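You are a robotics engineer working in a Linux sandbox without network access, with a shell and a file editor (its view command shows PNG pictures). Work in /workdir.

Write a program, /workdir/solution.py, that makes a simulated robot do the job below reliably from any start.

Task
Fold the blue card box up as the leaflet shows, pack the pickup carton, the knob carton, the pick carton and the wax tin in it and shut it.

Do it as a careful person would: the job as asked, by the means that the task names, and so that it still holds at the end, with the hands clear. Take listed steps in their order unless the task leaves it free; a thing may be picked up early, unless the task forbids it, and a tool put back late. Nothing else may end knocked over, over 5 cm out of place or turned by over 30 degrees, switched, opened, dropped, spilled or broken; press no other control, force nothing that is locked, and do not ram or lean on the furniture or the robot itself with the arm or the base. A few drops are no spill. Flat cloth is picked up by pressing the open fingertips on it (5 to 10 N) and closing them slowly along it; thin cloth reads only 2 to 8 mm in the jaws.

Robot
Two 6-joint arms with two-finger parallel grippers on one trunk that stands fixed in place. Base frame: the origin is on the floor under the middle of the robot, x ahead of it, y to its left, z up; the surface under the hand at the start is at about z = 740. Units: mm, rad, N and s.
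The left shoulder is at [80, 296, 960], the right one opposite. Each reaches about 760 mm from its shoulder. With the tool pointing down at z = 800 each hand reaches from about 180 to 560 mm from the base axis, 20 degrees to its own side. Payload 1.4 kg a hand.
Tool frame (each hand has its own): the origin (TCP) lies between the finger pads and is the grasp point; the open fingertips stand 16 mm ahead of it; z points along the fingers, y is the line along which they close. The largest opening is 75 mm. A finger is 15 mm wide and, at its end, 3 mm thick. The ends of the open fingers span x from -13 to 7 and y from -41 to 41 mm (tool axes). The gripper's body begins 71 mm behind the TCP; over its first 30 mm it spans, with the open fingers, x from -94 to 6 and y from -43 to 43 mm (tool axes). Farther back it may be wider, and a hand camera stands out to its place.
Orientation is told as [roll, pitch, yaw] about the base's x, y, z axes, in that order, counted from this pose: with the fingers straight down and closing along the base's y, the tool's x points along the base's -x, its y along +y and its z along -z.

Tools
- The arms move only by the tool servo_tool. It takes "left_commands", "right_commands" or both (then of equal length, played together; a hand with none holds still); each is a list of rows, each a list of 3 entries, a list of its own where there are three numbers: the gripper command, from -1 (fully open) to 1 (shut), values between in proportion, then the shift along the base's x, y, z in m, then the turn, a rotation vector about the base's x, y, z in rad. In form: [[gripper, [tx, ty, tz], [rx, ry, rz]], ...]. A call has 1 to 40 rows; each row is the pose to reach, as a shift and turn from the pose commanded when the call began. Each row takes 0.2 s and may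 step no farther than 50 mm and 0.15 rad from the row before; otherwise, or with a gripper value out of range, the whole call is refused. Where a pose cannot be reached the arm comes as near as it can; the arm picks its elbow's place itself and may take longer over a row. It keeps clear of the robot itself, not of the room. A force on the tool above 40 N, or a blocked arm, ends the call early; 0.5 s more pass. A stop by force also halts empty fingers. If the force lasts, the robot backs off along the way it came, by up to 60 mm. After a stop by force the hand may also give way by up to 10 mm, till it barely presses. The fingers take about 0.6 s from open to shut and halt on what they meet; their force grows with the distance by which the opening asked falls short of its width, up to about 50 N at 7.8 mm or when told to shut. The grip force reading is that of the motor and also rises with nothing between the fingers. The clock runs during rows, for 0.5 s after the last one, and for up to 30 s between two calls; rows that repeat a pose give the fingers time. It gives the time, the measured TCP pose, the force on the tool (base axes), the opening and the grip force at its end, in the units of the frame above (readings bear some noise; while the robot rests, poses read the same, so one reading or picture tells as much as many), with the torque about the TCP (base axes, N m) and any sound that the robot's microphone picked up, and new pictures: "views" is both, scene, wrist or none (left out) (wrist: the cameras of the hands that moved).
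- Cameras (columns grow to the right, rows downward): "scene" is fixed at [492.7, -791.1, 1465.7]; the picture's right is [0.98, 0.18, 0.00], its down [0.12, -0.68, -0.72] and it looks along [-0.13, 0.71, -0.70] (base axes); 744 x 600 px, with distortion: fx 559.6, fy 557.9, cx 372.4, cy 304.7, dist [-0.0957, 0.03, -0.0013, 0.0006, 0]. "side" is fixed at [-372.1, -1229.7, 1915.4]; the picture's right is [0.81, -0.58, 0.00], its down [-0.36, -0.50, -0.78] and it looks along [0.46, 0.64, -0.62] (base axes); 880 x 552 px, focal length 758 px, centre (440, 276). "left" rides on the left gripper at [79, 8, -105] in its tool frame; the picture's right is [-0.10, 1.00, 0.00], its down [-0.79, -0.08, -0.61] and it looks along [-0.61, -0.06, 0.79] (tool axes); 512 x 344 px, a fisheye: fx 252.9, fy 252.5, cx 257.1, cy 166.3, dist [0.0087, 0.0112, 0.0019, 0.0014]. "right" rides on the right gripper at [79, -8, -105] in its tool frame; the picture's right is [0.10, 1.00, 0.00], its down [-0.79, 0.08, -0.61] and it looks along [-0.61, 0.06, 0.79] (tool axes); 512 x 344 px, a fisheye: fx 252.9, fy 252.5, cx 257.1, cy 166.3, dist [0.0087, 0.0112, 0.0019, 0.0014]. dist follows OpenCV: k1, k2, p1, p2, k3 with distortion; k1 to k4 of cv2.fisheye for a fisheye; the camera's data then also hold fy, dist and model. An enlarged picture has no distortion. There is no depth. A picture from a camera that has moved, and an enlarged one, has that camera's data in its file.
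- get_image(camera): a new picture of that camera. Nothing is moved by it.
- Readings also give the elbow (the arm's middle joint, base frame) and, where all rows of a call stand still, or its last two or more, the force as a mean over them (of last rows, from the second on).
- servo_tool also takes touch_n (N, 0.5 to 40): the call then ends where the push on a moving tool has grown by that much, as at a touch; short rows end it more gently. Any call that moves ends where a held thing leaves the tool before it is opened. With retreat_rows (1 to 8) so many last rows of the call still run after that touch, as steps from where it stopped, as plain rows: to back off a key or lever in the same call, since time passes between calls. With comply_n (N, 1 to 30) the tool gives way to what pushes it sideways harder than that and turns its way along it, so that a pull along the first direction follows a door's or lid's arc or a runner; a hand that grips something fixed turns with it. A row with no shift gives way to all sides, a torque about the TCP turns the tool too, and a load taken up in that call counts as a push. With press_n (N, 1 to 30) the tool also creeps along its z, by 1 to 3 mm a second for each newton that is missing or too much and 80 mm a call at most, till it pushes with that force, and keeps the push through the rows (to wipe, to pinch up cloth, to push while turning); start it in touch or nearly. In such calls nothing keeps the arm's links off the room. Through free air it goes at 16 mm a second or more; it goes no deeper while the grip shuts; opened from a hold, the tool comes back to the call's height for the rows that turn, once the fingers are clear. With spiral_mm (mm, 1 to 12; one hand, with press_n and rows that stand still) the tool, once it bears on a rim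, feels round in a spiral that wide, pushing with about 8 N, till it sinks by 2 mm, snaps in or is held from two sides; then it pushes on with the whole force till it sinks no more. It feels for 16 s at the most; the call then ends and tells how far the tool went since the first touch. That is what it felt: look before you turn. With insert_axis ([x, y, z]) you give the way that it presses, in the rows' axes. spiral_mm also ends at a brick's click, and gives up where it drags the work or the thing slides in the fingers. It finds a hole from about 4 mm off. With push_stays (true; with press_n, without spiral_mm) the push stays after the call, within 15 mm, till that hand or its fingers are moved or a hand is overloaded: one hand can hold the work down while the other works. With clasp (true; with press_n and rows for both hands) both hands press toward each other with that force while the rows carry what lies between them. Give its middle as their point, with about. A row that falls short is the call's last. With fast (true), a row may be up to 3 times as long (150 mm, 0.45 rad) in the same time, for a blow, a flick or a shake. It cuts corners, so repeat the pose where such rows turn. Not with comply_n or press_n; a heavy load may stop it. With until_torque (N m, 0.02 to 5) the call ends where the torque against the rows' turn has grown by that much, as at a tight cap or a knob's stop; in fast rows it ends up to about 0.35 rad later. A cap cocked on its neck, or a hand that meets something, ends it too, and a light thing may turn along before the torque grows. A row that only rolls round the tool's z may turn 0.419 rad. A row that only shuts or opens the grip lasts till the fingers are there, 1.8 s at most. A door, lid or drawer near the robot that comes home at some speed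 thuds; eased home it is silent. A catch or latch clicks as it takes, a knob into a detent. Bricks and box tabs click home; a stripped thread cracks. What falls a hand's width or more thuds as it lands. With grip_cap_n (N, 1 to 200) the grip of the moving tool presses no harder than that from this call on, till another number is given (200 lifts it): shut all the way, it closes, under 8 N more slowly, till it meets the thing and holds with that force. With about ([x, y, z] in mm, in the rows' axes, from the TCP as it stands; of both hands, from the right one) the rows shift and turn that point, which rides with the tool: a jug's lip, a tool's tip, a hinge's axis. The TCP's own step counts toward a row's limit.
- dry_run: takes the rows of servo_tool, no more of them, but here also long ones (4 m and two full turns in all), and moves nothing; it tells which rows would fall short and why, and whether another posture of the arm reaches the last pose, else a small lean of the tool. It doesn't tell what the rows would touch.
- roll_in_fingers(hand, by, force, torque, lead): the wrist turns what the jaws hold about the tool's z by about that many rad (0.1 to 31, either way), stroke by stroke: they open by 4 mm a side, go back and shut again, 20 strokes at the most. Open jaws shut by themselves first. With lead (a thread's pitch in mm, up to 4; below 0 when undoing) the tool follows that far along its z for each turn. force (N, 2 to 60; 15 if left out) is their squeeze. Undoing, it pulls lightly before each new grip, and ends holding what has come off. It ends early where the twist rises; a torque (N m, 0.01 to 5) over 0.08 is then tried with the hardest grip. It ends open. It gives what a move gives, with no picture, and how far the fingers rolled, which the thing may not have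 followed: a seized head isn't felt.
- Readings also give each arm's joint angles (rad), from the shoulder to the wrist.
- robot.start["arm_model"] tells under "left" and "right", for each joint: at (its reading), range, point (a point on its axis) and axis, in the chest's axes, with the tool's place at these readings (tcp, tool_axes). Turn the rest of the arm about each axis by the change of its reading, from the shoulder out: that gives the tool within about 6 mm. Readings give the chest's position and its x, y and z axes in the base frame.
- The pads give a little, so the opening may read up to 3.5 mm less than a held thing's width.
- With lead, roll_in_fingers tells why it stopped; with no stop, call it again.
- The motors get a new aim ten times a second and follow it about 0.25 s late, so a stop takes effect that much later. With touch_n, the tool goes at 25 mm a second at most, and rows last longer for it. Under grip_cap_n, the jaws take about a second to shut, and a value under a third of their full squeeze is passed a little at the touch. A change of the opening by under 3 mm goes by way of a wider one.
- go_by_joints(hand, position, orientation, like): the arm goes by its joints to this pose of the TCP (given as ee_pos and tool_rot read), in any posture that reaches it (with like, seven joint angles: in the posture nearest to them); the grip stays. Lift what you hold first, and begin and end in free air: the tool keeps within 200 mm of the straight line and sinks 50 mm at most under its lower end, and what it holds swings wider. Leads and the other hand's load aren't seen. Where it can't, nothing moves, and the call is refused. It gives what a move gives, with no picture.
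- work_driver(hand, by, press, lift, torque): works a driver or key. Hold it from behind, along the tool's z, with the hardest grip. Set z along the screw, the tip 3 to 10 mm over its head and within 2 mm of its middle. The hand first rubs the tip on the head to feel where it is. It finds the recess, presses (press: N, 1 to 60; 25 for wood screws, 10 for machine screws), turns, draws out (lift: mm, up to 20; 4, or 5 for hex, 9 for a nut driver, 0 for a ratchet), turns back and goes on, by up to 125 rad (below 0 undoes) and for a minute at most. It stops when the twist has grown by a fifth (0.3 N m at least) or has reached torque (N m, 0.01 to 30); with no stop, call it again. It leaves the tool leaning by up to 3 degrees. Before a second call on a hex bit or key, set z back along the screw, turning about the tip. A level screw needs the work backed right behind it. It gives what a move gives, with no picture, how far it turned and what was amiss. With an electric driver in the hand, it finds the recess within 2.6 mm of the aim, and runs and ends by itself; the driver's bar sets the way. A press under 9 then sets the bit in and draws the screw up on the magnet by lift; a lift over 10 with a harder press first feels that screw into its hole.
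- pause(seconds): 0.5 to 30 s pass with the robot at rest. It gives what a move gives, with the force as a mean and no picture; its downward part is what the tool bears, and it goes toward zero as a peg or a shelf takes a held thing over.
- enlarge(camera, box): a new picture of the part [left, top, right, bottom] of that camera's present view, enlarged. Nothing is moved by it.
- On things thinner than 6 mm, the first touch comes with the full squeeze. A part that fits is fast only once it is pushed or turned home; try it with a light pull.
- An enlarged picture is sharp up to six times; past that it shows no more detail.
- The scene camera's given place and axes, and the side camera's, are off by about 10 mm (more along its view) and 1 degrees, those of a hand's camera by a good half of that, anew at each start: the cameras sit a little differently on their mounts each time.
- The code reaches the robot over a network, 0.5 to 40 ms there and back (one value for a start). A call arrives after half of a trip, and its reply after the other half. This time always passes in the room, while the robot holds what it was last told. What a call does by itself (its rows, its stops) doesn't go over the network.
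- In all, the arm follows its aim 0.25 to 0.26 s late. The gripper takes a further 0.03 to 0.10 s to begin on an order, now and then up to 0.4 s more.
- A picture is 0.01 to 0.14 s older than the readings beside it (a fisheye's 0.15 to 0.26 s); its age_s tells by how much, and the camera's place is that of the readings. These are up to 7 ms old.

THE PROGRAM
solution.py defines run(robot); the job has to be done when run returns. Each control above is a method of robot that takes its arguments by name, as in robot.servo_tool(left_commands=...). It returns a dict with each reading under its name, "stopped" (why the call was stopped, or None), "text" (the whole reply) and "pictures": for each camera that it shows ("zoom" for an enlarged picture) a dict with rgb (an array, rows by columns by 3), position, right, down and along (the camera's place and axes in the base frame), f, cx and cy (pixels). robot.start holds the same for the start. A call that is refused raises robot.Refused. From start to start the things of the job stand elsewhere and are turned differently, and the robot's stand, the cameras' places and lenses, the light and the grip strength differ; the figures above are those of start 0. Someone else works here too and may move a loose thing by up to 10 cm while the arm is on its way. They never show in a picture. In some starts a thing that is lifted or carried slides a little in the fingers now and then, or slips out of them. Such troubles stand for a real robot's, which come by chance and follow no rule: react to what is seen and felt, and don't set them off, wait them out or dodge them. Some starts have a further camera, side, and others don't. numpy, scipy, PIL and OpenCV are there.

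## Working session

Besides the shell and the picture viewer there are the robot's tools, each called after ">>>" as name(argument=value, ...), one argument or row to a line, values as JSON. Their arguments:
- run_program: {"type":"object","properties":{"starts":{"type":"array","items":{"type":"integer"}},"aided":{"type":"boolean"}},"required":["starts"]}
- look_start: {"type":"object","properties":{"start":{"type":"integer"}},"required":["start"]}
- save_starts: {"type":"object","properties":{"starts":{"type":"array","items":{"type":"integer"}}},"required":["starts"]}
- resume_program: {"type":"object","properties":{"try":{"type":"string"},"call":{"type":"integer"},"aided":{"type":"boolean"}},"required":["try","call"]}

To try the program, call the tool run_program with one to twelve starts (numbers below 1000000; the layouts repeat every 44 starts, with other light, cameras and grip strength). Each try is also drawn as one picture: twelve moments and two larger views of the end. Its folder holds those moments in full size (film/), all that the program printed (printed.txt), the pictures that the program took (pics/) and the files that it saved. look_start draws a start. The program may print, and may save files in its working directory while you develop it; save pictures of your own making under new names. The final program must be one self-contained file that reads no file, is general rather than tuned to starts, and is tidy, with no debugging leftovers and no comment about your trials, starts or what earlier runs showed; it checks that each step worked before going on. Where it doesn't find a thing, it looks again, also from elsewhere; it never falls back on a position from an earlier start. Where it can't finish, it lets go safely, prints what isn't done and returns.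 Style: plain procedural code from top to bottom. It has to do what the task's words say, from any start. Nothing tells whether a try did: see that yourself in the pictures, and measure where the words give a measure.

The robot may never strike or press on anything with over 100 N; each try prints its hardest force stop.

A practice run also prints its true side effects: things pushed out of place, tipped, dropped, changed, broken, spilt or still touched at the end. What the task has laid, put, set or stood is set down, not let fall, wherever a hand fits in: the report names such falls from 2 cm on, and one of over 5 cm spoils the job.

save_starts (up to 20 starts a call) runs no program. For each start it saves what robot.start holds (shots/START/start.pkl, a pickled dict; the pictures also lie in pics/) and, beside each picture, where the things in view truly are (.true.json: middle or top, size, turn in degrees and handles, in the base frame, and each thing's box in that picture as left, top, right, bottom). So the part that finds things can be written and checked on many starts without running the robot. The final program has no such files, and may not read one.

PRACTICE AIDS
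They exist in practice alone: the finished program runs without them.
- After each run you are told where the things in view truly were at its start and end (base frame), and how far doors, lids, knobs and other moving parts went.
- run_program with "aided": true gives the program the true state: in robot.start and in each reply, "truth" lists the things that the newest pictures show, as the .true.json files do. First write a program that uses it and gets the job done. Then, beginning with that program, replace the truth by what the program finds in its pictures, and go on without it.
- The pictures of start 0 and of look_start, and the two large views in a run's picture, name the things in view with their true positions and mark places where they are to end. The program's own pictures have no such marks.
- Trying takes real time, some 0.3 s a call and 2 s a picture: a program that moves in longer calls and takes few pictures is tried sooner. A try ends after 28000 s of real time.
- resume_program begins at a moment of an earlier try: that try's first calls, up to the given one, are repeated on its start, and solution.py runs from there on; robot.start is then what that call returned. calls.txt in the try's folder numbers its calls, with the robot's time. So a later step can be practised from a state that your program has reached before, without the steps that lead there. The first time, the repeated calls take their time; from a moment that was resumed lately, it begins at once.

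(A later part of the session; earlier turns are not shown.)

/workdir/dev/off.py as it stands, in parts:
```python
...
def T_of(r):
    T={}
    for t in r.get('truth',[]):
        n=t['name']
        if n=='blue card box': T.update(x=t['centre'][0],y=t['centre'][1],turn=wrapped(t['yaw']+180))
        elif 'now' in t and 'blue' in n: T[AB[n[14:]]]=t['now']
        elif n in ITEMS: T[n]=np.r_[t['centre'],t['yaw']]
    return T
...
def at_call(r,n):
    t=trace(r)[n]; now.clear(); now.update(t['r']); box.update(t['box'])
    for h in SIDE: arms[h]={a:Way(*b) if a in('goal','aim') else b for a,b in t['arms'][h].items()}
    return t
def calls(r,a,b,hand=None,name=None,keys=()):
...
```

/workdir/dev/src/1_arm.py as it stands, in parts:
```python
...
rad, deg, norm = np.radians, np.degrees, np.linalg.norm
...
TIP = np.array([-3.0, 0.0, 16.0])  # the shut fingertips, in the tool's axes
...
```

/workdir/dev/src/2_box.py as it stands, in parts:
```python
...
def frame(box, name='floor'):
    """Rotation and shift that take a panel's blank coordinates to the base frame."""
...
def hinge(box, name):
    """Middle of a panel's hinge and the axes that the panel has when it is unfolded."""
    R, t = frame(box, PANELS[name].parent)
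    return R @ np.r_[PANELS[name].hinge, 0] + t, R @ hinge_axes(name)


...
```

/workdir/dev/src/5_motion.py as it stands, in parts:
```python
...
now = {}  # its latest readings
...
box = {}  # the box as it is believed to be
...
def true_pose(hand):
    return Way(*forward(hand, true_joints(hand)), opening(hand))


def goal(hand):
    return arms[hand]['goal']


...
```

```bash
cd /workdir/dev; cat > /tmp/a.py <<'E'
exec(open('off.py').read())
def lf(r,a,b,name):
    print(r,name)
    for n in range(a,b+1):
        t=at_call(r,n); T=T_of(now); h='right'
        if h+'_commands' not in t['k']: continue
        o,ax=hinge({**box,name:0},name); g,m=goal(h),true_pose(h)
        def tips(w):
            a=sorted([(w.p+w.R@(TIP+[0,f*w.gap/2,0])-o)@ax for f in(-1,1)],key=lambda p:p[1]); z=w.R[:,2]@ax
            return f'i({a[0][1]:5.1f},{a[0][2]:4.1f}) o({a[1][1]:5.1f},{a[1][2]:4.1f}) l{deg(np.arctan2(z[1],-z[2])):5.1f} g{w.gap:4.1f}'
        print(n,tips(g),'|',tips(m),f"ff{now[h+'_finger_force']:4.1f}",(np.array(now[h+'_wrist_force'])@ax)[1:].round(),f"{T.get(name,-99):.0f}",*[f"{T[k]-box[k]:+.0f}" for k in('x','y') if k in T])
lf('091_start0',30,43,'side-')
lf('091_start0',97,109,'side-')
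lf('091_start0',164,176,'side+')
lf('091_start0',185,198,'side+')
lf('091_start0',205,216,'side+')
lf('091_start0',380,394,'inner')
lf('091_start0',443,456,'inner')
lf('091_start7',31,43,'side+')
calls('091_start7',80,83,'left')
print(goal('left').R[:,2]@frame(box)[0])
E
python3 /tmp/a.py
```

```text
091_start0 side-
30 i( -8.7, 9.3) o( 63.5, 6.0) l -2.6 g72.3 | i( -5.8, 7.7) o( 66.1, 4.7) l -2.5 g72.0 ff 0.1 [1. 4.] -0 +1 +1
31 i( -8.7, 9.3) o( 63.5, 6.0) l -2.6 g72.3 | i( -6.0, 7.1) o( 65.9, 4.2) l -2.3 g72.0 ff 0.0 [3. 1.] -0 +1 +1
32 i( -8.7, 9.3) o( 63.5, 6.0) l -2.6 g72.3 | i(-10.0, 9.6) o( 62.0, 6.5) l -2.4 g72.0 ff 0.0 [ 2. -0.] -0 +1 +1
33 i( -8.7, 1.8) o( 63.5,-1.5) l -2.6 g72.3 | i(-13.3, 3.4) o( 58.4,-0.5) l -3.1 g71.8 ff 0.1 [-4.  6.] -0 +1 +1
34 i( -8.7, 2.1) o( 63.5,-1.2) l -2.6 g72.3 | i(-12.7, 3.2) o( 58.9,-0.7) l -3.1 g71.7 ff 0.0 [-2. 11.] -0 +1 +1
35 i( -7.5, 2.7) o( 61.3,-0.4) l -2.6 g68.9 | i( -9.5, 2.9) o( 58.9,-0.5) l -2.8 g68.5 ff 0.1 [-3.  8.] -0 +1 +1
36 i( -6.3, 2.6) o( 59.1,-0.4) l -2.6 g65.5 | i( -6.7, 2.1) o( 58.5,-0.7) l -2.5 g65.2 ff 0.0 [-3.  9.] -0 +1 +1
37 i( -5.1, 2.4) o( 56.9,-0.4) l -2.6 g62.1 | i( -4.1, 1.7) o( 58.0,-0.7) l -2.3 g62.2 ff 0.2 [-0. 12.] 0 +0 +1
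38 i( -3.9, 2.8) o( 54.7,-0.4) l -3.1 g58.7 | i( -1.5, 1.7) o( 57.0,-0.7) l -2.4 g58.5 ff 0.9 [-3. 11.] -0 +0 +1
39 i( -1.7, 3.1) o( 53.5,-0.4) l -3.6 g55.3 | i(  3.0, 1.4) o( 58.0,-1.1) l -2.6 g55.0 ff 0.1 [-4. 14.] 0 +0 +1
40 i(  1.7, 2.9) o( 53.5,-0.4) l -3.7 g51.9 | i(  5.7, 1.7) o( 57.4,-0.7) l -2.7 g51.8 ff 0.0 [-3. 13.] 0 +0 +1
41 i(  5.1, 2.4) o( 53.5,-0.4) l -3.2 g48.5 | i(  8.6, 1.4) o( 57.4,-0.9) l -2.6 g48.9 ff 0.2 [-3. 15.] 0 +0 +1
42 i(  8.2, 2.1) o( 53.5,-0.4) l -3.1 g45.4 | i( 10.7, 1.2) o( 57.5,-0.9) l -2.5 g46.9 ff 5.3 [-4. 14.] 0 +0 +1
43 i(  6.0, 4.4) o( 42.3,31.7) l 37.0 g45.4 | i(  6.2, 3.5) o( 42.2,30.4) l 36.8 g44.9 ff 0.1 [ 8. 16.] 0 +0 +1
091_start0 side-
97 i( -8.7, 9.3) o( 63.5, 6.0) l -2.6 g72.3 | i( -6.4, 9.6) o( 66.0, 6.6) l -2.4 g72.5 ff 0.0 [-1.  4.] 1 +3 +4
98 i( -8.7, 9.3) o( 63.5, 6.0) l -2.6 g72.3 | i( -5.4, 7.1) o( 67.0, 4.5) l -2.1 g72.5 ff 0.0 [1. 3.] 1 +3 +4
99 i( -8.7, 9.3) o( 63.5, 6.0) l -2.6 g72.3 | i( -7.6, 7.6) o( 64.9, 4.7) l -2.3 g72.5 ff 0.0 [ 1. -1.] 1 +3 +4
100 i( -8.7, 1.8) o( 63.5,-1.5) l -2.6 g72.3 | i( -8.1, 2.5) o( 63.9,-0.5) l -2.4 g72.1 ff 0.0 [-2.  9.] 1 +3 +4
101 i( -8.7, 1.6) o( 63.5,-1.7) l -2.6 g72.3 | i( -7.8, 2.2) o( 64.2,-0.6) l -2.3 g72.1 ff 0.0 [-3. 13.] 1 +3 +4
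102 i( -7.5, 2.3) o( 61.3,-0.9) l -2.6 g68.9 | i( -4.9, 1.8) o( 63.8,-0.6) l -2.0 g68.8 ff 0.0 [-1. 12.] 1 +3 +4
103 i( -6.3, 2.1) o( 59.1,-0.9) l -2.6 g65.5 | i( -3.1, 1.6) o( 62.9,-0.5) l -1.8 g66.0 ff 0.4 [ 2. 13.] 1 +1 +4
104 i( -5.1, 2.0) o( 56.9,-0.9) l -2.6 g62.1 | i( -1.6, 1.5) o( 60.4,-0.6) l -1.9 g62.1 ff 0.6 [ 0. 13.] 1 -0 +4
105 i( -3.9, 2.3) o( 54.7,-0.9) l -3.1 g58.7 | i( -0.7, 1.4) o( 58.7,-0.7) l -2.0 g59.5 ff 1.7 [-1. 14.] 1 -0 +3
106 i( -1.7, 2.2) o( 53.5,-0.9) l -3.2 g55.3 | i(  2.9, 1.5) o( 58.2,-0.6) l -2.2 g55.4 ff 0.1 [-4. 13.] 0 -1 +3
107 i(  1.7, 1.7) o( 53.5,-0.9) l -2.9 g51.9 | i(  6.4, 1.4) o( 58.7,-0.6) l -2.1 g52.4 ff 4.6 [-1. 13.] 1 -1 +3
108 i(  5.0, 1.0) o( 53.5,-0.9) l -2.2 g48.5 | i(  8.7, 1.2) o( 58.3,-0.2) l -1.6 g49.6 ff 6.7 [ 3. 16.] 1 -1 +3
109 i(  3.3, 3.9) o( 42.0,33.1) l 37.0 g48.5 | i(  2.8, 3.6) o( 42.5,33.3) l 36.8 g49.6 ff 5.9 [ 8. 13.] 40 -0 +3
091_start0 side+
164 i( -8.7, 9.3) o( 63.5, 6.0) l -2.6 g72.3 | i( -8.6,11.3) o( 63.8, 8.1) l -2.5 g72.5 ff 0.1 [4. 1.] 0 +1 +3
165 i( -8.7, 9.3) o( 63.5, 6.0) l -2.6 g72.3 | i( -9.7, 8.4) o( 62.7, 5.0) l -2.7 g72.5 ff 0.1 [4. 2.] 0 +1 +3
166 i( -8.7, 9.3) o( 63.5, 6.0) l -2.6 g72.3 | i(-11.0, 6.8) o( 61.4, 3.0) l -3.0 g72.5 ff 0.0 [-7. -1.] 0 +1 +3
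167 i( -8.7, 1.8) o( 63.5,-1.5) l -2.6 g72.3 | i(-11.4, 2.2) o( 60.8,-1.7) l -3.1 g72.3 ff 0.1 [-3. 12.] 0 +1 +3
168 i( -8.7, 0.9) o( 63.5,-2.4) l -2.6 g72.3 | i(-11.6, 1.0) o( 60.4,-2.7) l -3.0 g72.1 ff 0.1 [-0. 16.] 0 +1 +3
169 i( -7.5, 0.6) o( 61.3,-2.5) l -2.6 g68.9 | i( -8.4, 0.6) o( 60.3,-2.7) l -2.7 g68.8 ff 0.2 [-1. 17.] 0 +1 +3
170 i( -6.3, 0.5) o( 59.1,-2.5) l -2.6 g65.5 | i( -6.3, 0.3) o( 59.8,-2.5) l -2.4 g66.1 ff 1.7 [ 2. 17.] 0 +2 +4
171 i( -5.1, 0.3) o( 56.9,-2.5) l -2.6 g62.1 | i( -4.8, 0.2) o( 57.9,-2.4) l -2.4 g62.8 ff 3.2 [ 0. 17.] 0 +3 +4
172 i( -3.9, 0.7) o( 54.7,-2.5) l -3.1 g58.7 | i( -2.8, 0.3) o( 56.0,-2.5) l -2.7 g58.9 ff 0.2 [-5. 17.] 0 +4 +5
173 i( -1.7, 0.6) o( 53.5,-2.5) l -3.2 g55.3 | i(  0.3, 0.1) o( 55.4,-2.6) l -2.8 g55.2 ff 2.0 [-8. 17.] 0 +4 +5
174 i(  1.7, 0.1) o( 53.5,-2.5) l -2.9 g51.9 | i(  2.5, 0.2) o( 55.0,-2.3) l -2.8 g52.6 ff 2.1 [-7. 17.] 0 +4 +5
175 i(  5.0,-0.6) o( 53.5,-2.5) l -2.3 g48.5 | i(  4.8, 0.1) o( 55.0,-2.1) l -2.5 g50.2 ff 8.1 [ 3. 16.] 0 +4 +5
176 i(  2.7, 2.3) o( 41.4,31.5) l 37.0 g48.5 | i( -0.7,-0.7) o( 37.8,27.4) l 36.1 g47.7 ff 0.0 [ 5. 10.] 0 +4 +5
091_start0 side+
185 i( -8.7, 9.3) o( 63.5, 6.0) l -2.6 g72.3 | i( -9.9, 9.6) o( 62.1, 6.1) l -2.8 g72.1 ff 0.1 [-5.  2.] 0 +1 +3
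186 i( -8.7, 9.3) o( 63.5, 6.0) l -2.6 g72.3 | i(-10.4, 5.2) o( 61.6, 1.3) l -3.1 g72.1 ff 0.0 [ 2. -0.] 0 +1 +3
187 i( -8.7, 9.3) o( 63.5, 6.0) l -2.6 g72.3 | i( -9.7, 5.3) o( 62.3, 1.6) l -2.9 g72.1 ff 0.0 [-2. -1.] 0 +1 +3
188 i( -8.7, 1.8) o( 63.5,-1.5) l -2.6 g72.3 | i( -9.8, 1.9) o( 62.1,-1.6) l -2.8 g72.0 ff 0.1 [-4. 11.] 0 +1 +3
189 i( -8.7, 0.8) o( 63.5,-2.5) l -2.6 g72.3 | i( -9.5, 1.0) o( 62.2,-2.4) l -2.7 g71.8 ff 0.0 [ 1. 18.] 0 +1 +3
190 i( -7.5, 0.7) o( 61.3,-2.4) l -2.6 g68.9 | i( -7.1, 0.6) o( 61.9,-2.5) l -2.5 g69.1 ff 1.7 [ 0. 16.] 0 +2 +4
191 i( -6.3, 0.6) o( 59.1,-2.4) l -2.6 g65.5 | i( -6.1, 0.8) o( 59.6,-2.2) l -2.6 g65.7 ff 2.9 [ 2. 16.] 0 +3 +4
192 i( -5.1, 0.4) o( 56.9,-2.4) l -2.6 g62.1 | i( -4.9, 0.6) o( 57.5,-2.3) l -2.6 g62.4 ff 2.9 [ 2. 15.] 0 +3 +5
193 i( -3.9, 0.5) o( 54.7,-2.4) l -2.9 g58.7 | i( -3.9, 0.6) o( 55.2,-2.2) l -2.7 g59.1 ff 4.3 [-3. 16.] 0 +4 +5
194 i( -1.7, 0.2) o( 53.5,-2.4) l -2.7 g55.3 | i( -1.1, 0.6) o( 54.9,-1.7) l -2.4 g56.1 ff 5.2 [ 5. 16.] 1 +3 +4
195 i(  1.7,-0.1) o( 53.5,-2.4) l -2.6 g51.9 | i(  1.5, 0.4) o( 54.3,-1.9) l -2.5 g52.9 ff 4.9 [-5. 15.] 1 +3 +4
196 i(  5.0,-0.7) o( 53.5,-2.4) l -2.0 g48.5 | i(  3.9, 0.3) o( 54.0,-1.8) l -2.3 g50.2 ff 6.3 [ 4. 16.] 1 +3 +4
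197 i(  8.1,-1.0) o( 53.5,-2.4) l -1.8 g45.4 | i(  7.6, 0.5) o( 53.6,-0.9) l -1.7 g46.0 ff 4.4 [-2. 17.] 1 +2 +4
198 i(  6.9, 2.4) o( 43.2,29.7) l 37.0 g45.4 | i(  0.7,-0.7) o( 36.7,25.0) l 35.6 g44.2 ff 0.0 [ 3. 11.] 0 +2 +4
091_start0 side+
205 i( -8.7, 9.3) o( 63.5, 6.0) l -2.6 g72.3 | i( -7.2,10.0) o( 62.7, 6.6) l -2.8 g70.0 ff 0.1 [0. 2.] 0 +2 +3
206 i( -8.7, 1.8) o( 63.5,-1.5) l -2.6 g72.3 | i( -8.4, 1.8) o( 61.3,-1.5) l -2.7 g69.8 ff 0.1 [ 4. 11.] 0 +2 +3
207 i( -8.7, 0.8) o( 63.5,-2.5) l -2.6 g72.3 | i(-11.4, 1.3) o( 60.8,-2.5) l -3.0 g72.3 ff 0.2 [-1. 17.] 0 +2 +3
208 i( -7.5, 0.8) o( 61.3,-2.3) l -2.6 g68.9 | i( -8.3, 0.5) o( 60.7,-2.7) l -2.6 g69.0 ff 0.2 [ 0. 17.] 0 +2 +3
209 i( -6.3, 0.7) o( 59.1,-2.3) l -2.6 g65.5 | i( -6.3, 0.5) o( 59.4,-2.4) l -2.5 g65.7 ff 3.2 [ 3. 15.] 0 +2 +4
210 i( -5.1, 0.5) o( 56.9,-2.3) l -2.6 g62.1 | i( -5.1, 0.5) o( 56.7,-2.4) l -2.6 g61.8 ff 1.0 [ 4. 16.] 0 +3 +4
211 i( -3.9, 0.9) o( 54.7,-2.3) l -3.1 g58.7 | i( -3.5, 0.6) o( 54.7,-2.4) l -2.9 g58.3 ff 0.0 [-7. 16.] 0 +3 +5
212 i( -1.7, 0.6) o( 53.5,-2.3) l -3.0 g55.3 | i( -1.7, 0.5) o( 54.7,-2.3) l -2.8 g56.5 ff 5.4 [-6. 16.] 0 +3 +4
213 i(  1.7, 0.2) o( 53.5,-2.3) l -2.7 g51.9 | i(  1.1, 0.1) o( 53.4,-2.5) l -2.9 g52.4 ff 4.5 [-5. 16.] 0 +2 +4
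214 i(  5.0,-0.7) o( 53.5,-2.3) l -1.9 g48.5 | i(  3.3, 0.5) o( 52.9,-1.4) l -2.1 g49.6 ff 5.9 [ 5. 17.] 1 +2 +3
215 i(  8.1,-0.6) o( 53.5,-2.3) l -2.2 g45.4 | i(  3.2, 0.2) o( 52.6,-2.1) l -2.6 g49.4 ff19.2 [-5. 17.] 1 +2 +3
216 i(  3.5, 2.5) o( 39.8,29.8) l 37.0 g45.4 | i( -4.2,-0.4) o( 35.9,28.2) l 35.6 g49.2 ff24.5 [ 4. 12.] 40 +2 +3
091_start0 inner
380 i(-12.1, 9.3) o( 60.9, 6.0) l -2.6 g73.1 | i(-11.2,10.9) o( 61.8, 7.6) l -2.6 g73.0 ff 0.1 [3. 1.] -0 +3 +0
381 i(-12.1, 9.3) o( 60.9, 6.0) l -2.6 g73.1 | i(-13.3, 7.8) o( 59.6, 4.2) l -2.8 g73.0 ff 0.0 [-1.  1.] -0 +3 +0
382 i(-12.1, 9.3) o( 60.9, 6.0) l -2.6 g73.1 | i(-11.8, 7.4) o( 61.1, 4.3) l -2.4 g73.0 ff 0.1 [3. 1.] -0 +3 +0
383 i(-12.1, 1.8) o( 60.9,-1.5) l -2.6 g73.1 | i(-11.8, 1.4) o( 61.2,-1.8) l -2.6 g73.0 ff 0.2 [-6. 11.] -0 +3 +0
384 i(-12.1, 0.4) o( 60.9,-2.9) l -2.6 g73.1 | i(-11.8, 0.3) o( 61.0,-2.8) l -2.5 g72.9 ff 0.0 [-3. 16.] -0 +3 +0
385 i(-10.9, 0.3) o( 58.7,-2.9) l -2.6 g69.7 | i( -9.9, 0.2) o( 60.2,-2.6) l -2.3 g70.2 ff 0.9 [ 1. 17.] 0 +3 +1
386 i( -9.7, 0.1) o( 56.5,-2.9) l -2.6 g66.3 | i( -8.5,-0.1) o( 57.9,-2.4) l -2.0 g66.5 ff 1.6 [ 4. 17.] 0 +3 +2
387 i( -8.5,-0.0) o( 54.3,-2.9) l -2.6 g62.9 | i( -7.7,-0.1) o( 55.6,-2.5) l -2.2 g63.3 ff 3.3 [ 2. 18.] 0 +3 +3
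388 i( -7.3,-0.2) o( 52.1,-2.9) l -2.6 g59.5 | i( -6.0,-0.2) o( 54.7,-2.5) l -2.2 g60.8 ff 8.0 [ 2. 16.] -0 +3 +3
389 i( -5.1, 0.1) o( 50.9,-2.9) l -3.1 g56.1 | i( -2.0, 0.0) o( 55.3,-2.3) l -2.3 g57.3 ff 7.1 [-4. 16.] 0 +3 +3
390 i( -1.7, 0.1) o( 50.9,-2.9) l -3.2 g52.7 | i(  2.5,-0.2) o( 55.7,-2.5) l -2.5 g53.2 ff 5.2 [-6. 17.] 1 +3 +2
391 i(  1.7,-0.4) o( 50.9,-2.9) l -2.9 g49.3 | i(  3.9, 0.0) o( 55.8,-2.2) l -2.4 g51.9 ff13.0 [-3. 17.] 2 +3 +2
392 i(  5.0,-1.0) o( 50.9,-2.9) l -2.3 g45.9 | i(  7.9, 0.1) o( 54.8,-1.5) l -1.9 g46.9 ff 5.4 [ 3. 16.] 1 +3 +1
393 i(  8.1,-1.0) o( 50.9,-2.9) l -2.5 g42.8 | i( 10.2, 0.1) o( 54.7,-1.3) l -1.7 g44.5 ff 8.7 [-5. 16.] 1 +3 +1
394 i(  5.7, 2.0) o( 38.5,29.6) l 40.0 g42.8 | i(  5.7, 0.7) o( 38.1,27.4) l 39.5 g42.0 ff 0.0 [ 5. 10.] 1 +3 +1
091_start0 inner
443 i(-12.1, 9.3) o( 60.9, 6.0) l -2.6 g73.1 | i(-10.8,10.5) o( 62.1, 7.2) l -2.7 g72.9 ff 0.2 [-0.  1.] 0 +3 -0
444 i(-12.1, 9.3) o( 60.9, 6.0) l -2.6 g73.1 | i(-13.7, 7.4) o( 59.1, 3.7) l -2.9 g72.9 ff 0.1 [-3.  2.] 0 +3 -0
445 i(-12.1, 9.3) o( 60.9, 6.0) l -2.6 g73.1 | i(-12.6, 7.6) o( 60.2, 4.0) l -2.8 g72.9 ff 0.2 [-5. -1.] 0 +3 -0
446 i(-12.1, 1.8) o( 60.9,-1.5) l -2.6 g73.1 | i(-12.6, 2.2) o( 60.2,-0.3) l -2.0 g72.8 ff 0.0 [-4. 11.] 0 +3 -0
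447 i(-12.1, 1.7) o( 60.9,-1.6) l -2.6 g73.1 | i(-12.4, 1.7) o( 60.4,-0.8) l -2.0 g72.8 ff 0.1 [ 3. 16.] 0 +3 -0
448 i(-10.9, 2.0) o( 58.7,-1.1) l -2.6 g69.7 | i(-11.1, 1.7) o( 59.3,-0.8) l -2.0 g70.5 ff 3.3 [ 2. 17.] 0 +3 +1
449 i( -9.7, 1.9) o( 56.5,-1.1) l -2.6 g66.3 | i(-10.4, 1.8) o( 56.4,-0.6) l -2.0 g66.8 ff 2.0 [ 4. 16.] 0 +3 +2
450 i( -8.5, 1.7) o( 54.3,-1.1) l -2.6 g62.9 | i( -9.3, 1.8) o( 54.2,-0.6) l -2.2 g63.6 ff 3.7 [ 3. 16.] 0 +3 +3
451 i( -7.3, 1.6) o( 52.1,-1.1) l -2.6 g59.5 | i( -8.2, 1.5) o( 52.1,-0.7) l -2.1 g60.3 ff 2.8 [ 4. 16.] 0 +3 +4
452 i( -5.1, 1.6) o( 50.9,-1.1) l -2.8 g56.1 | i( -5.6, 1.4) o( 52.2,-0.8) l -2.1 g57.8 ff 6.8 [-3. 16.] 0 +3 +3
453 i( -1.7, 1.3) o( 50.9,-1.1) l -2.7 g52.7 | i( -1.7, 1.6) o( 52.1,-0.4) l -2.1 g53.9 ff 6.2 [-2. 15.] 1 +4 +3
454 i(  1.6, 0.9) o( 50.9,-1.1) l -2.3 g49.3 | i(  2.6, 1.6) o( 52.1, 0.1) l -1.8 g49.5 ff 3.1 [ 4. 17.] 2 +4 +2
455 i(  5.0, 0.4) o( 50.9,-1.1) l -2.0 g45.9 | i(  4.5, 1.4) o( 52.0, 0.0) l -1.7 g47.5 ff 9.6 [-3. 17.] 3 +4 +2
456 i(  2.7, 3.8) o( 37.9,33.3) l 40.0 g45.9 | i( -2.0, 3.1) o( 34.7,32.8) l 39.0 g47.2 ff 9.0 [ 4. 12.] 35 +4 +2
091_start7 side+
31 i( -8.7, 9.3) o( 63.5, 6.0) l -2.6 g72.3 | i(-10.4, 7.8) o( 61.5, 4.0) l -3.0 g72.0 ff 0.0 [-2.  1.] -0 -7 -5
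32 i( -8.7, 9.3) o( 63.5, 6.0) l -2.6 g72.3 | i(-10.3, 8.0) o( 61.6, 4.1) l -3.0 g72.0 ff 0.0 [-3.  2.] -0 -7 -5
33 i( -8.7, 1.8) o( 63.5,-1.5) l -2.6 g72.3 | i( -8.1, 2.3) o( 63.8,-0.8) l -2.5 g71.9 ff 0.0 [ 4. 11.] 0 -7 -5
34 i( -8.7, 1.4) o( 63.5,-1.9) l -2.6 g72.3 | i( -9.0, 2.0) o( 62.8,-1.3) l -2.6 g71.9 ff 0.2 [-2. 16.] 0 -7 -5
35 i( -7.5, 1.8) o( 61.3,-1.3) l -2.6 g68.9 | i( -7.6, 2.0) o( 61.6,-1.2) l -2.6 g69.3 ff 2.0 [-1. 15.] 0 -6 -5
36 i( -6.3, 1.6) o( 59.1,-1.3) l -2.6 g65.5 | i( -5.8, 1.9) o( 59.9,-1.0) l -2.5 g65.8 ff 3.0 [ 3. 15.] 0 -5 -5
37 i( -5.1, 1.5) o( 56.9,-1.3) l -2.6 g62.1 | i( -4.8, 1.7) o( 57.2,-1.1) l -2.6 g62.1 ff 1.2 [-1. 15.] 0 -5 -5
38 i( -3.9, 1.5) o( 54.7,-1.3) l -2.8 g58.7 | i( -3.8, 1.8) o( 56.0,-1.0) l -2.6 g59.9 ff 3.9 [-0. 14.] 0 -4 -5
39 i( -1.7, 1.1) o( 53.5,-1.3) l -2.6 g55.3 | i(  0.4, 1.6) o( 55.8,-0.7) l -2.3 g55.4 ff 2.2 [ 2. 15.] 0 -5 -5
40 i(  1.6, 0.8) o( 53.5,-1.3) l -2.4 g51.9 | i(  1.8, 1.4) o( 55.6,-0.8) l -2.3 g53.9 ff 7.5 [-3. 16.] 0 -5 -5
41 i(  5.0, 0.2) o( 53.5,-1.3) l -1.9 g48.5 | i(  5.3, 1.6) o( 54.8, 0.1) l -1.8 g49.5 ff 2.9 [ 3. 15.] 1 -6 -5
42 i(  8.1, 0.4) o( 53.5,-1.3) l -2.2 g45.4 | i(  7.3, 1.5) o( 54.6,-0.6) l -2.5 g47.3 ff 9.5 [-4. 17.] 0 -6 -5
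43 i(  5.6, 3.5) o( 41.9,30.8) l 37.0 g45.4 | i(  9.7, 6.2) o( 45.7,34.0) l 37.8 g45.5 ff 0.1 [ 1. -1.] 14 -5 -5
80 l 1 goal [30.  50.  46.5] g0 load [0. 0. 0.] err [ 0.5 -0.1  2.1] rot [-0.2 -0.1  0.1] gap 0.0 ff 35.6 F [-0.6 -0.1  2.1] 
81 l 2 goal [30.  50.   8.5] g0 load [0. 0. 0.] err [-1.4  0.1  0.4] rot [ 0.1  0.1 -0.1] gap 0.0 ff 35.8 F [ 0.9 -0.   3.6] 
82 l 9 goal [30.  50.  -0.5] g0 load [  0.   0. -17.] err [ 1.6 -5.3  6.4] rot [-1.3 -0.8 -0.1] gap 0.0 ff 35.7 F [ 0.5 -0.7  1.3] stopped in row 9 (left hand): the arm wa
83 l go_by_joints goal [30.  50.  -0.5] g0 load [  0.   0. -17.] err [ 1.3 -4.1  6. ] rot [-1.  -0.7 -0.1] gap 0.0 ff 35.4 F [-1.4  3.2  1.1] 
[ 0.2 -0.4 -0.9]
```

```bash
cd /workdir; grep -l "grip_cap_n" runs/*/solution.py | head -40; grep -n "grip_cap_n\|cap=" dev/e*.py dev/lib*.py | cut -c1-220 | head -20
```

```text
runs/009_start0/solution.py
runs/022_start0/solution.py
runs/023_start0/solution.py
runs/025_start0/solution.py
runs/026_start0/solution.py
runs/027_start0/solution.py
runs/029_start0/solution.py
runs/030_start0/solution.py
runs/060_start0/solution.py
runs/061_start0/solution.py
runs/062_start0/solution.py
runs/063_start0/solution.py
dev/e8.py:7:        w=list(w); w[2]=A[h]['gap']=40; go(h,w,grip_cap_n=n,**k)
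```

```bash
cd /workdir/dev; cat src/6_sight*
```

```text
# ---------------------------------------------------------------- seeing the box
# One Gaussian belief holds the box's state and, for each arm, its joints' lasting offsets,
# their further offsets in the present posture, and its camera's offset on its mount.

STATE_KEYS = ['x', 'y', 'turn'] + FOLDS
OFFSETS, POSTURE, MOUNT = ({hand: len(STATE_KEYS) + 18 * i + 6 * k + np.arange(6) for i, hand in enumerate(SIDE)}
                           for k in range(3))
belief = {}
lenses = {}
# A picture: the arm's joints and opening, the other arm's balls, whether the hand carries a spare, the
# pixels that no arm covers, the colours, their blueness (1 on the card, 0 or less elsewhere) and its contrast.
Shot = namedtuple('Shot', 'hand q gap others laden seen rgb blue contrast', defaults=[None] * 5)
Camera = namedtuple('Camera', 'position axes lens')
Edges = namedtuple('Edges', 'points pixels normals panel weight')


def start_belief(start):
    spread = np.r_[200, 200, 40, np.full(len(FOLDS), 0.3), np.tile(np.r_[[1.2] * 3, [2.2] * 3, [0.3] * 6, [7] * 3, [0.6] * 3], 2)]
    belief.update(mean=np.r_[400, -130, np.zeros(len(spread) - 2)], cov=np.diag(spread ** 2))
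    box.update(state_of(belief['mean']))
    for hand in SIDE:
        picture, tool = start['pictures'][hand], measured(hand)
        axes = np.array([picture[k] for k in ('right', 'down', 'along')]).T
        focal, centre = np.array([picture['f'], picture['fy']]), np.array([picture['cx'], picture['cy']])
        flat = (np.moveaxis(np.indices(picture['rgb'].shape[:2])[::-1], 0, -1) - centre) / focal
        bent = angle = norm(flat, axis=-1, keepdims=True) + 1e-9
        for _ in range(4):
            angle = bent / np.polyval([*picture['dist'][::-1], 1], angle * angle)
        lenses[hand] = dict(at=(picture['position'] - tool.p) @ tool.R, dist=picture['dist'], focal=focal,
                            centre=centre, axes=Rotation.from_matrix(tool.R.T @ axes).as_matrix(),
                            rays=np.concatenate([flat / bent * np.sin(angle), np.cos(angle)], -1),
                            circle=(bent[..., 0] < 1.09).astype(np.uint8))


def state_of(mean):
    return dict(zip(STATE_KEYS, map(float, mean)))


def redraw(index, value, spread):
    belief['mean'][index] = value
    belief['cov'][index] = belief['cov'][:, index] = 0
    belief['cov'][index, index] = np.square(spread)


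def expect(spread, values):
    """Sets what a move should have made of some of the box's state."""
    for key, value in values.items():
        redraw(STATE_KEYS.index(key), value, spread / 2 if key == 'turn' else spread)
    box.update(values)


def expect_slide(spread):
    """A touch may have shifted the box, and its raised panels a little."""
    loose = [3 + i for i, name in enumerate(FOLDS) if box[name] > 4 and doubt(name) < 2]
    belief['cov'][[0, 1, 2], [0, 1, 2]] += np.square([spread, spread, spread / 2.5])
    belief['cov'][loose, loose] += 1.5 ** 2


def doubt(key):
    index = STATE_KEYS.index(key)
    return np.sqrt(belief['cov'][index, index])


def seen_from(shot, mean=None):
    """The tool's true pose at a shot."""
    mean = belief['mean'] if mean is None else mean
    return forward(shot.hand, shot.q + rad(mean[OFFSETS[shot.hand]] + mean[POSTURE[shot.hand]]))


def camera(shot, mean=None):
    mean = belief['mean'] if mean is None else mean
    (p, R), lens, mount = seen_from(shot, mean), lenses[shot.hand], mean[MOUNT[shot.hand]]
    return Camera(p + R @ (lens['at'] + mount[:3]), R @ from_rotvec(rad(mount[3:])) @ lens['axes'], lens)


def project(cam, points):
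    local = (points - cam.position) @ cam.axes
    radius = np.hypot(local[..., 0], local[..., 1]) + 1e-9
    angle = np.minimum(np.arctan2(radius, local[..., 2]), 1.6)
    bent = angle * np.polyval([*cam.lens['dist'][::-1], 1], angle * angle)
    return local[..., :2] * (bent / radius)[..., None] * cam.lens['focal'] + cam.lens['centre']


def on_plane(cam, height):
    """For each pixel, the x and y at which its ray is this high over the table."""
    rays = cam.lens['rays'] @ cam.axes.T
    return cam.position[:2] + rays[..., :2] * (TABLE + height - cam.position[2]) / np.minimum(rays[..., 2:], -0.01)


def sample(image, pixels, order=1):
    return ndimage.map_coordinates(image, [pixels[..., 1], pixels[..., 0]], order=order)


def fill_hull(mask, pixels, value):
    hull = cv2.convexHull(np.round(np.clip(pixels, -2000, 2000) * 8).astype(np.int32))
    cv2.fillConvexPoly(mask, hull, value, shift=3)


def masked(shot):
    """The shot with the pixels marked that the robot does not cover."""
    cam = camera(shot)
    mask = cam.lens['circle'].copy()
    if cam.position[2] > PLATE[1, 2]:
        mask[on_plane(cam, PLATE[1, 2] - TABLE)[..., 0] < PLATE[1, 0] + 8] = 0
    p, R = seen_from(shot)
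    parts = [[(x, f * (shot.gap / 2 + y), TIP[2] - d) for d in (0, 40, 78) for x in (8, -13 - 0.84 * d)
              for y in (0, 3.5 + 0.26 * d)] for f in (-1, 1)]
    parts.append(list(product((-94, -40, 8), (-62, 0, 62), (-95, -58))))
    if shot.laden:
        parts.append(list(product((-48, 40), (-25, 25), (-12, 22))))
    for part in parts:
        fill_hull(mask, project(cam, p + np.array(part) @ R.T), 0)
    ring = np.array([(cos(a), sin(a), 0) for a in range(0, 360, 45)]) @ cam.axes.T
    for group in ([0, 1, 2], [2, 3, 4], [3, 4, 5, 6], [3, 7, 8], [8, 9], [9, 10, 11], list(range(12, len(BALLS)))):
        if ((shot.others[group] - cam.position) @ cam.axes[:, 2]).min() > 5:
            hull = shot.others[group, None] + (RADII[group, None, None] + 5) * ring
            fill_hull(mask, project(cam, hull).reshape(-1, 2), 0)
    return shot._replace(seen=cv2.erode(mask, np.ones((9, 9), np.uint8), borderValue=0))


def coloured_shot(shot):
    rgb = shot.rgb
    blue = (rgb[..., 2] - rgb[..., 0]) / (rgb.sum(-1) + 40)
    card = blue[blue > 0.1]
    return masked(shot._replace(blue=blue / (np.median(card) if len(card) > 500 else 0.25),
                                contrast=rgb[..., 2] - 0.8 * rgb[..., 0]))


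def make_shot(hand, picture):
    return coloured_shot(Shot(hand, joints_at(hand, measured(hand)), opening(hand), balls_of(OTHER[hand]), carrying(hand),
                              None, cv2.GaussianBlur(picture['rgb'].astype(np.float32), (0, 0), 0.7)))


def take_shot(hand):
    send(hand, [arms[hand]['aim']], views='wrist')
    pictures = now['pictures'] if hand in now['pictures'] else link['robot'].get_image(camera=hand)['pictures']
    return make_shot(hand, pictures[hand])


def rim_samples(name, spacing=6.0):
    """Points round a panel: u, v, the outward direction, and whether the card is cut there."""
    corners, rows = PANELS[name].outline, []
    hinges = [other for other in FOLDS if name in (other, PANELS[other].parent)]
    for a, b in zip(corners, np.roll(corners, -1, 0)):
        length = norm(b - a)
        along = (b - a) / length
        cut = all(np.abs((np.array([a, b]) - PANELS[other].hinge) @ PANELS[other].outward).max() > 0.1 for other in hinges)
        rows += [(*(a + along * s), along[1], -along[0], cut) for s in np.arange(4, length - 3, spacing)]
    return np.array([row for row in rows if row[1] < 191 or abs(abs(row[0]) - 50) > 18])  # not at the tabs


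RIMS = {name: rim_samples(name) for name in PANELS}


def first_hit(frames, origin, rays):
    """How far along each ray, in ray lengths, it first meets the card."""
    nearest = np.full(len(rays), np.inf)
    for name, (R, t) in frames.items():
        normals = BOUNDS[name][0] @ R.T
        rates = normals @ rays.T + 1e-12
        s = (BOUNDS[name][1] - normals @ (origin - t))[:, None] / rates
        enters, leaves = np.where(rates < 0, s, 0).max(0), np.where(rates > 0, s, np.inf).min(0)
        nearest = np.where(enters < leaves, np.minimum(nearest, enters), nearest)
    return nearest


def edges_in_view(shot, mean, names=PANELS):
    """The places at which the picture should show blue card ending against something else."""
    cam, state = camera(shot, mean), state_of(mean)
    frames = {name: frame(state, name) for name in PANELS}
    parts = []
    for index, (name, (R, t)) in enumerate(frames.items()):
        if name in names:
            rim, face = RIMS[name], R[:, 2] * np.sign((cam.position - t) @ R[:, 2])
            parts.append(np.c_[rim[:, :2] @ R[:, :2].T + t + HALF_CARD * face, rim[:, 2:4] @ R[:, :2].T,
                               np.tile(face, (len(rim), 1)), rim[:, 4], np.full(len(rim), index)])
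    parts = np.vstack(parts)
    parts = parts[sample(shot.seen, project(cam, parts[:, :3]), 0) > 0]
    points, outward, face, cut = parts[:, :3], parts[:, 3:6], parts[:, 6:9], parts[:, 9] > 0
    rays, along = points - cam.position, np.cross(face, outward)
    pixel = norm(rays, axis=1) / cam.lens['focal'][0]
    aside = np.cross(along, rays)
    aside *= (np.sign((aside * outward).sum(1)) / (norm(aside, axis=1) + 1e-9))[:, None]
    brown = -2 * HALF_CARD * (face * aside).sum(1) * cut > 2.2 * pixel  # then both borders of the cut may show
    bare = np.isinf(first_hit(frames, cam.position, rays + 3 * pixel[:, None] * aside))
    index = np.r_[np.flatnonzero(bare | brown), np.flatnonzero(brown)]
    points = np.vstack([points[bare | brown], (points - 2 * HALF_CARD * face)[brown]])
    aside = np.vstack([aside[bare | brown], -aside[brown]])
    card = first_hit(frames, cam.position, points - cam.position - 2.5 * pixel[index, None] * aside)
    keep = (np.isfinite(card) & ((card - 1) * norm(rays[index], axis=1) > -2 - 3 * pixel[index])
            & (norm(np.cross(along, rays), axis=1) > 70 * pixel)[index])
    points, aside, index = points[keep], aside[keep], index[keep]
    pixels = project(cam, points)
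    normals = (project(cam, points + along[index]) - pixels)[:, ::-1] * [1, -1]
    normals *= (np.sign((normals * (project(cam, points + aside) - pixels)).sum(1)) / norm(normals, axis=1))[:, None]
    return Edges(points, pixels, normals, parts[index, 10].astype(int), np.where(cut[index], 1.0, 0.4))


def find_edges(shot, edges, reach):
    """How far along its normal each edge lies in the picture; NaN where there is none."""
    s = np.arange(-reach.max() - 3, reach.max() + 3.1, 0.5)
    lines = edges.pixels[:, None] + edges.normals[:, None] * s[:, None]
    blue, contrast, seen = sample(shot.blue, lines), sample(shot.contrast, lines), sample(shot.seen, lines, 0)
    drop = contrast[:, 3:-7] - contrast[:, 7:-3]
    inside, outside = blue[:, 1:-11], blue[:, 10:-2]
    left, peak, right, s = drop[:, :-2], drop[:, 1:-1], drop[:, 2:], s[6:-6]
    good = ((peak >= left) & (peak > right) & (peak > 5) & (inside > 0.4) & (inside - outside > 0.3)
            & (seen[:, 10:-2] > 0) & (np.abs(s) <= reach[:, None]))
    rating = good * np.minimum(inside - outside, 1) * np.exp(-0.7 * (s / reach[:, None]) ** 2)
    i, k = np.arange(len(rating)), rating.argmax(1)
    bend = np.minimum(left[i, k] - 2 * peak[i, k] + right[i, k], -1e-6)
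    return np.where(good[i, k], s[k] + np.clip(0.25 * (left[i, k] - right[i, k]) / bend, -0.5, 0.5), np.nan)


def edge_slopes(shot, mean, edges):
    """How each edge moves along its normal, in pixels, with each number of the belief."""
    hand, cam, state, points = shot.hand, camera(shot, mean), state_of(mean), edges.points
    gradient = np.stack([((project(cam, points + 0.5 * e) - edges.pixels) * edges.normals).sum(1) / 0.5
                         for e in np.eye(3)], 1)

    def about(axis, pivot):
        return rad((np.cross(points - pivot, gradient) * axis).sum(1))
    slopes = np.zeros((len(points), len(mean)))
    slopes[:, :2] = gradient[:, :2]
    slopes[:, 2] = about(UP, frame(state)[1])
    for i, name in enumerate(FOLDS):
        pivot, axes = hinge(state, name)
        moved = [list(PANELS).index(other) for other in carried_by([name])]
        slopes[:, 3 + i] = about(axes[:, 0], pivot) * np.isin(edges.panel, moved)
    q = shot.q + rad(mean[OFFSETS[hand]] + mean[POSTURE[hand]])
    slopes[:, OFFSETS[hand]] = slopes[:, POSTURE[hand]] = -np.stack([about(*j) for j in zip(*joint_axes(hand, q))], 1)
    R = forward(hand, q)[1]
    slopes[:, MOUNT[hand]] = -np.c_[gradient @ R, np.stack([about(axis, cam.position) for axis in R.T], 1)]
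    return slopes


def fit(shot, mean, prior, spread, names=PANELS, widest=24.0):
    """Fits a belief (prior, spread) to the named panels' edges. Gives its mean and covariance."""
    mean, cov, stiffness = mean.copy(), spread, np.linalg.inv(spread)
    for widest in np.maximum(widest * 0.62 ** np.arange(8), 2.5):
        edges = edges_in_view(shot, mean, names)
        if len(edges.points) < 8:
            break
        slopes = edge_slopes(shot, mean, edges)
        reach = np.clip(3 * np.sqrt(((slopes @ spread) * slopes).sum(1)), 2.5, widest)
        off = find_edges(shot, edges, reach)
        found = np.isfinite(off)
        slopes, off, scale, change = slopes[found], off[found], np.maximum(reach[found] / 3, 0.8), np.zeros(len(mean))
        for _ in range(4):
            weight = edges.weight[found] / (1 + ((off - slopes @ change) / scale) ** 2) / np.maximum(scale, 1.5) ** 2
            cov = np.linalg.inv(stiffness + slopes.T * weight @ slopes)
            change = cov @ (slopes.T @ (weight * off) + stiffness @ (prior - mean))
        mean += change
    return mean, (cov + cov.T) / 2


def agreement(shot, mean, names=PANELS, within=1.8):
    """For each edge that should be in view: its panel, its weight, and whether it is there."""
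    edges = edges_in_view(shot, mean, names)
    if not len(edges.points):
        return edges.panel, edges.weight, np.zeros(0, bool)
    return edges.panel, edges.weight, np.isfinite(find_edges(shot, edges, np.full(len(edges.points), within)))


def drawn(shot, mean, names):
    """The pixels that these panels should cover."""
    cam, state, mask = camera(shot, mean), state_of(mean), np.zeros_like(shot.seen)
    for name in names:
        corners = outline(state, name)
        rim = np.linspace(corners, np.roll(corners, -1, 0), 8, axis=1).reshape(-1, 3)
        cv2.fillPoly(mask, [np.round(8 * project(cam, rim)).astype(np.int32)], 1, shift=3)
    return mask


def fit_fold(shot, mean, prior, cov, name, names):
    """Seeks a doubtful fold among all its angles and fits the named panels with it."""
    index, moved = STATE_KEYS.index(name), [other for other in carried_by([name]) if other in names]
    evidence = (np.clip(4 * shot.blue, 0, 2) - 1) * shot.seen / 150
    beside = evidence * (1 - drawn(shot, mean, set(PANELS) - set(carried_by([name]))))

    def turned(angle):
        return np.r_[mean[:index], angle, mean[index + 1:]]

    def rating(trial, among, within):
        _, weight, there = agreement(shot, trial, among, within)
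        surprise = np.log1p(((trial[index] - prior[index]) / doubt(name)) ** 2)
        return (weight * (there - 0.4)).sum() + np.clip(beside[drawn(shot, trial, moved) > 0].sum(), -15, 15) - 2 * surprise
    angles = np.arange(-48 if 'ear' in name else 0, 121, 3.0)
    ratings = np.convolve([rating(turned(angle), moved, 3.5) for angle in angles], [0.25, 0.5, 0.25], 'same')
    peaks = np.flatnonzero(ratings == ndimage.maximum_filter1d(ratings, 5))
    narrow = cov.copy()
    narrow[index, index] = 5 ** 2
    trials = [fit(shot, turned(angle), np.r_[prior[:index], angle, prior[index + 1:]], narrow, names, 12)[0]
              for angle in (prior[index], *angles[peaks[np.argsort(-ratings[peaks])[:2]]])]
    return max(trials, key=lambda trial: rating(trial, names, 1.8))


def search_box(shot, mean, span, turns):
    """The box's place, within a span of the believed one, that best covers the picture's blue."""
    cam, state = camera(shot, mean), state_of(mean)
    frames = {name: frame(state, name) for name in PANELS}
    R, t = frames['floor']
    card, around = [], []
    for name, (Q, s) in frames.items():
        rim = RIMS[name][::6]
        card.append((rim[:, :2] - 6 * rim[:, 2:4]) @ Q[:, :2].T + s)
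        around.append((rim[:, :2] + 12 * rim[:, 2:4]) @ Q[:, :2].T + s)
    card, around = np.vstack(card), np.vstack(around)
    around = around[np.isinf(first_hit(frames, cam.position, around - cam.position))]
    local = (np.vstack([card, around]) - t) @ R
    signs = np.r_[np.ones(len(card)), -np.ones(len(around)) * len(card) / len(around)]
    evidence = cv2.GaussianBlur((2 * np.clip(2 * shot.blue, 0, 1) - 1) * shot.seen, (0, 0), 2.5)
    signs_on_blue, best = np.maximum(evidence, 0) + 0.35 * np.minimum(evidence, 0), mean[:3]
    for span, turns, count in ((span, turns, 21), (span / 7, turns / 7, 7)):
        shifts = np.array([(*best[:2] + d, t[2]) for d in product(np.linspace(-span, span, count), repeat=2)])
        turns = best[2] + np.linspace(-turns, turns, count)
        ratings = np.array([sample(signs_on_blue, project(cam, shifts[:, None] + local @ spin(2, rad(turn)).T), 0) @ signs
                            for turn in turns])
        i, k = np.unravel_index(ratings.argmax(), ratings.shape)
        best = np.r_[shifts[k, :2], turns[i]]
    return best


def quality(shot, mean):
    _, weight, there = agreement(shot, mean)
    return (weight * there).sum() / (weight.sum() + 8)


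def find_again(shot, prior, names):
    """Seeks a box that isn't where it should be. Gives the fit, its prior and added doubt."""
    start, cov = prior.copy(), belief['cov']
    start[:3] = search_box(shot, prior, *((220, 60) if doubt('x') > 50 else (120, 35)))
    mean = fit(shot, start, prior, cov, names)[0]
    if doubt('x') < 50 and quality(shot, mean) > 0.7 and (mean - prior) @ np.linalg.solve(cov, mean - prior) < 40:
        return mean, prior, cov  # it was the arm that was off
    cov = cov + np.diag(np.r_[30, 30, 10, np.zeros(len(prior) - 3)] ** 2)
    return fit(shot, start, start, cov, names)[0], start, cov


def study(shot):
    """Brings the belief up to date with a picture. Tells whether the picture bore it out."""
    redraw(POSTURE[shot.hand], 0, 0.3 + 0.06 * norm(goal(shot.hand).load[:3]))
    prior, cov = belief['mean'].copy(), belief['cov'].copy()
    loose = [name for name in FOLDS if doubt(name) > 6]
    firm = [name for name in PANELS if name not in carried_by(loose)]
    mean = prior if doubt('x') > 50 else fit(shot, prior, prior, cov, firm)[0]
    _, weight, there = agreement(shot, mean, firm)
    if doubt('x') > 50 or (weight * there).sum() < 0.7 * weight.sum():
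        other = find_again(shot, prior, firm)
        if quality(shot, other[0]) > quality(shot, mean) + 0.08:
            mean, prior, cov = other
    for count, name in enumerate(loose):
        mean = fit_fold(shot, mean, prior, cov, name, [other for other in PANELS if other not in carried_by(loose[count + 1:])])
        prior[STATE_KEYS.index(name)] = mean[STATE_KEYS.index(name)]
    mean, cov = fit(shot, mean, prior, cov, widest=4.0)
    panel, weight, there = agreement(shot, mean)
    if weight.sum() < 12 or (weight * there).sum() < 0.6 * weight.sum():
        return agreement(shot, belief['mean'])[1].sum() < 15  # too little in view to tell
    before = {name: (box[name], doubt(name)) for name in loose}
    belief.update(mean=mean, cov=cov)
    box.update(state_of(mean))
    for name, (angle, spread) in before.items():  # a fold that was hardly seen stays as doubtful as it was
        own = there[np.isin(panel, [list(PANELS).index(other) for other in carried_by([name]) if other == name or other not in loose])]
        if own.sum() < max(6, 0.5 * len(own)) or doubt(name) > 5:
            expect(spread, {name: angle})
    return True


def fingertips_in(shot, expected):
    """The pixels of the open fingers' dark tips, or None where the background is dark too."""
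    bright = shot.rgb.max(-1)
    dark = np.clip((0.75 - bright / np.percentile(bright, 75)) / 0.4, 0, 1)
    labels = ndimage.label(dark > 0.5)[0]
    gripper = labels == np.bincount(labels[-40:, 150:360].ravel(), minlength=2)[1:].argmax() + 1
    found = []
    for column, row in np.round(expected).astype(int):
        window = np.s_[row - 45:row + 55, column - 45:column + 45]
        part = dark[window] * ndimage.binary_dilation(gripper[window], iterations=2)
        widths = part.sum(1)
        top = np.argmax(widths > 2.5)
        if not 0 < top < 90 or widths[top + 8] > 18:
            return None
        middle = (part[top:top + 2] * np.arange(90)).sum() / widths[top:top + 2].sum()
        found += [column - 45 + middle, row - 45 + np.interp(2.5, widths[top - 1:top + 1], [top - 1, top])]
    return found


def calibrate_mount(shots):
    """Takes the camera's place on its hand from where it shows the open fingertips."""
    index, mean = MOUNT[shots[0].hand], belief['mean']
    p, R = seen_from(shots[0])
    tips = p + np.array([(6.5, -39, 16), (6.5, 39, 16)]) @ R.T

    def pixels(change):
        trial = mean.copy()
        trial[index] += change
        return project(camera(shots[0], trial), tips).ravel()
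    found = [pair for pair in (fingertips_in(shot, pixels(0).reshape(2, 2)) for shot in shots) if pair]
    if not found:
        return
    cov = belief['cov'][np.ix_(index, index)]
    for _ in range(4):
        slopes = np.array([(pixels(0.01 * e) - pixels(0)) / 0.01 for e in np.eye(6)]).T
        gain = cov @ slopes.T @ np.linalg.inv(slopes @ cov @ slopes.T + 0.6 ** 2 * np.eye(4))
        mean[index] = gain @ (np.median(found, 0) - pixels(0) + slopes @ mean[index])
    belief['cov'][np.ix_(index, index)] = cov - gain @ slopes @ cov
```

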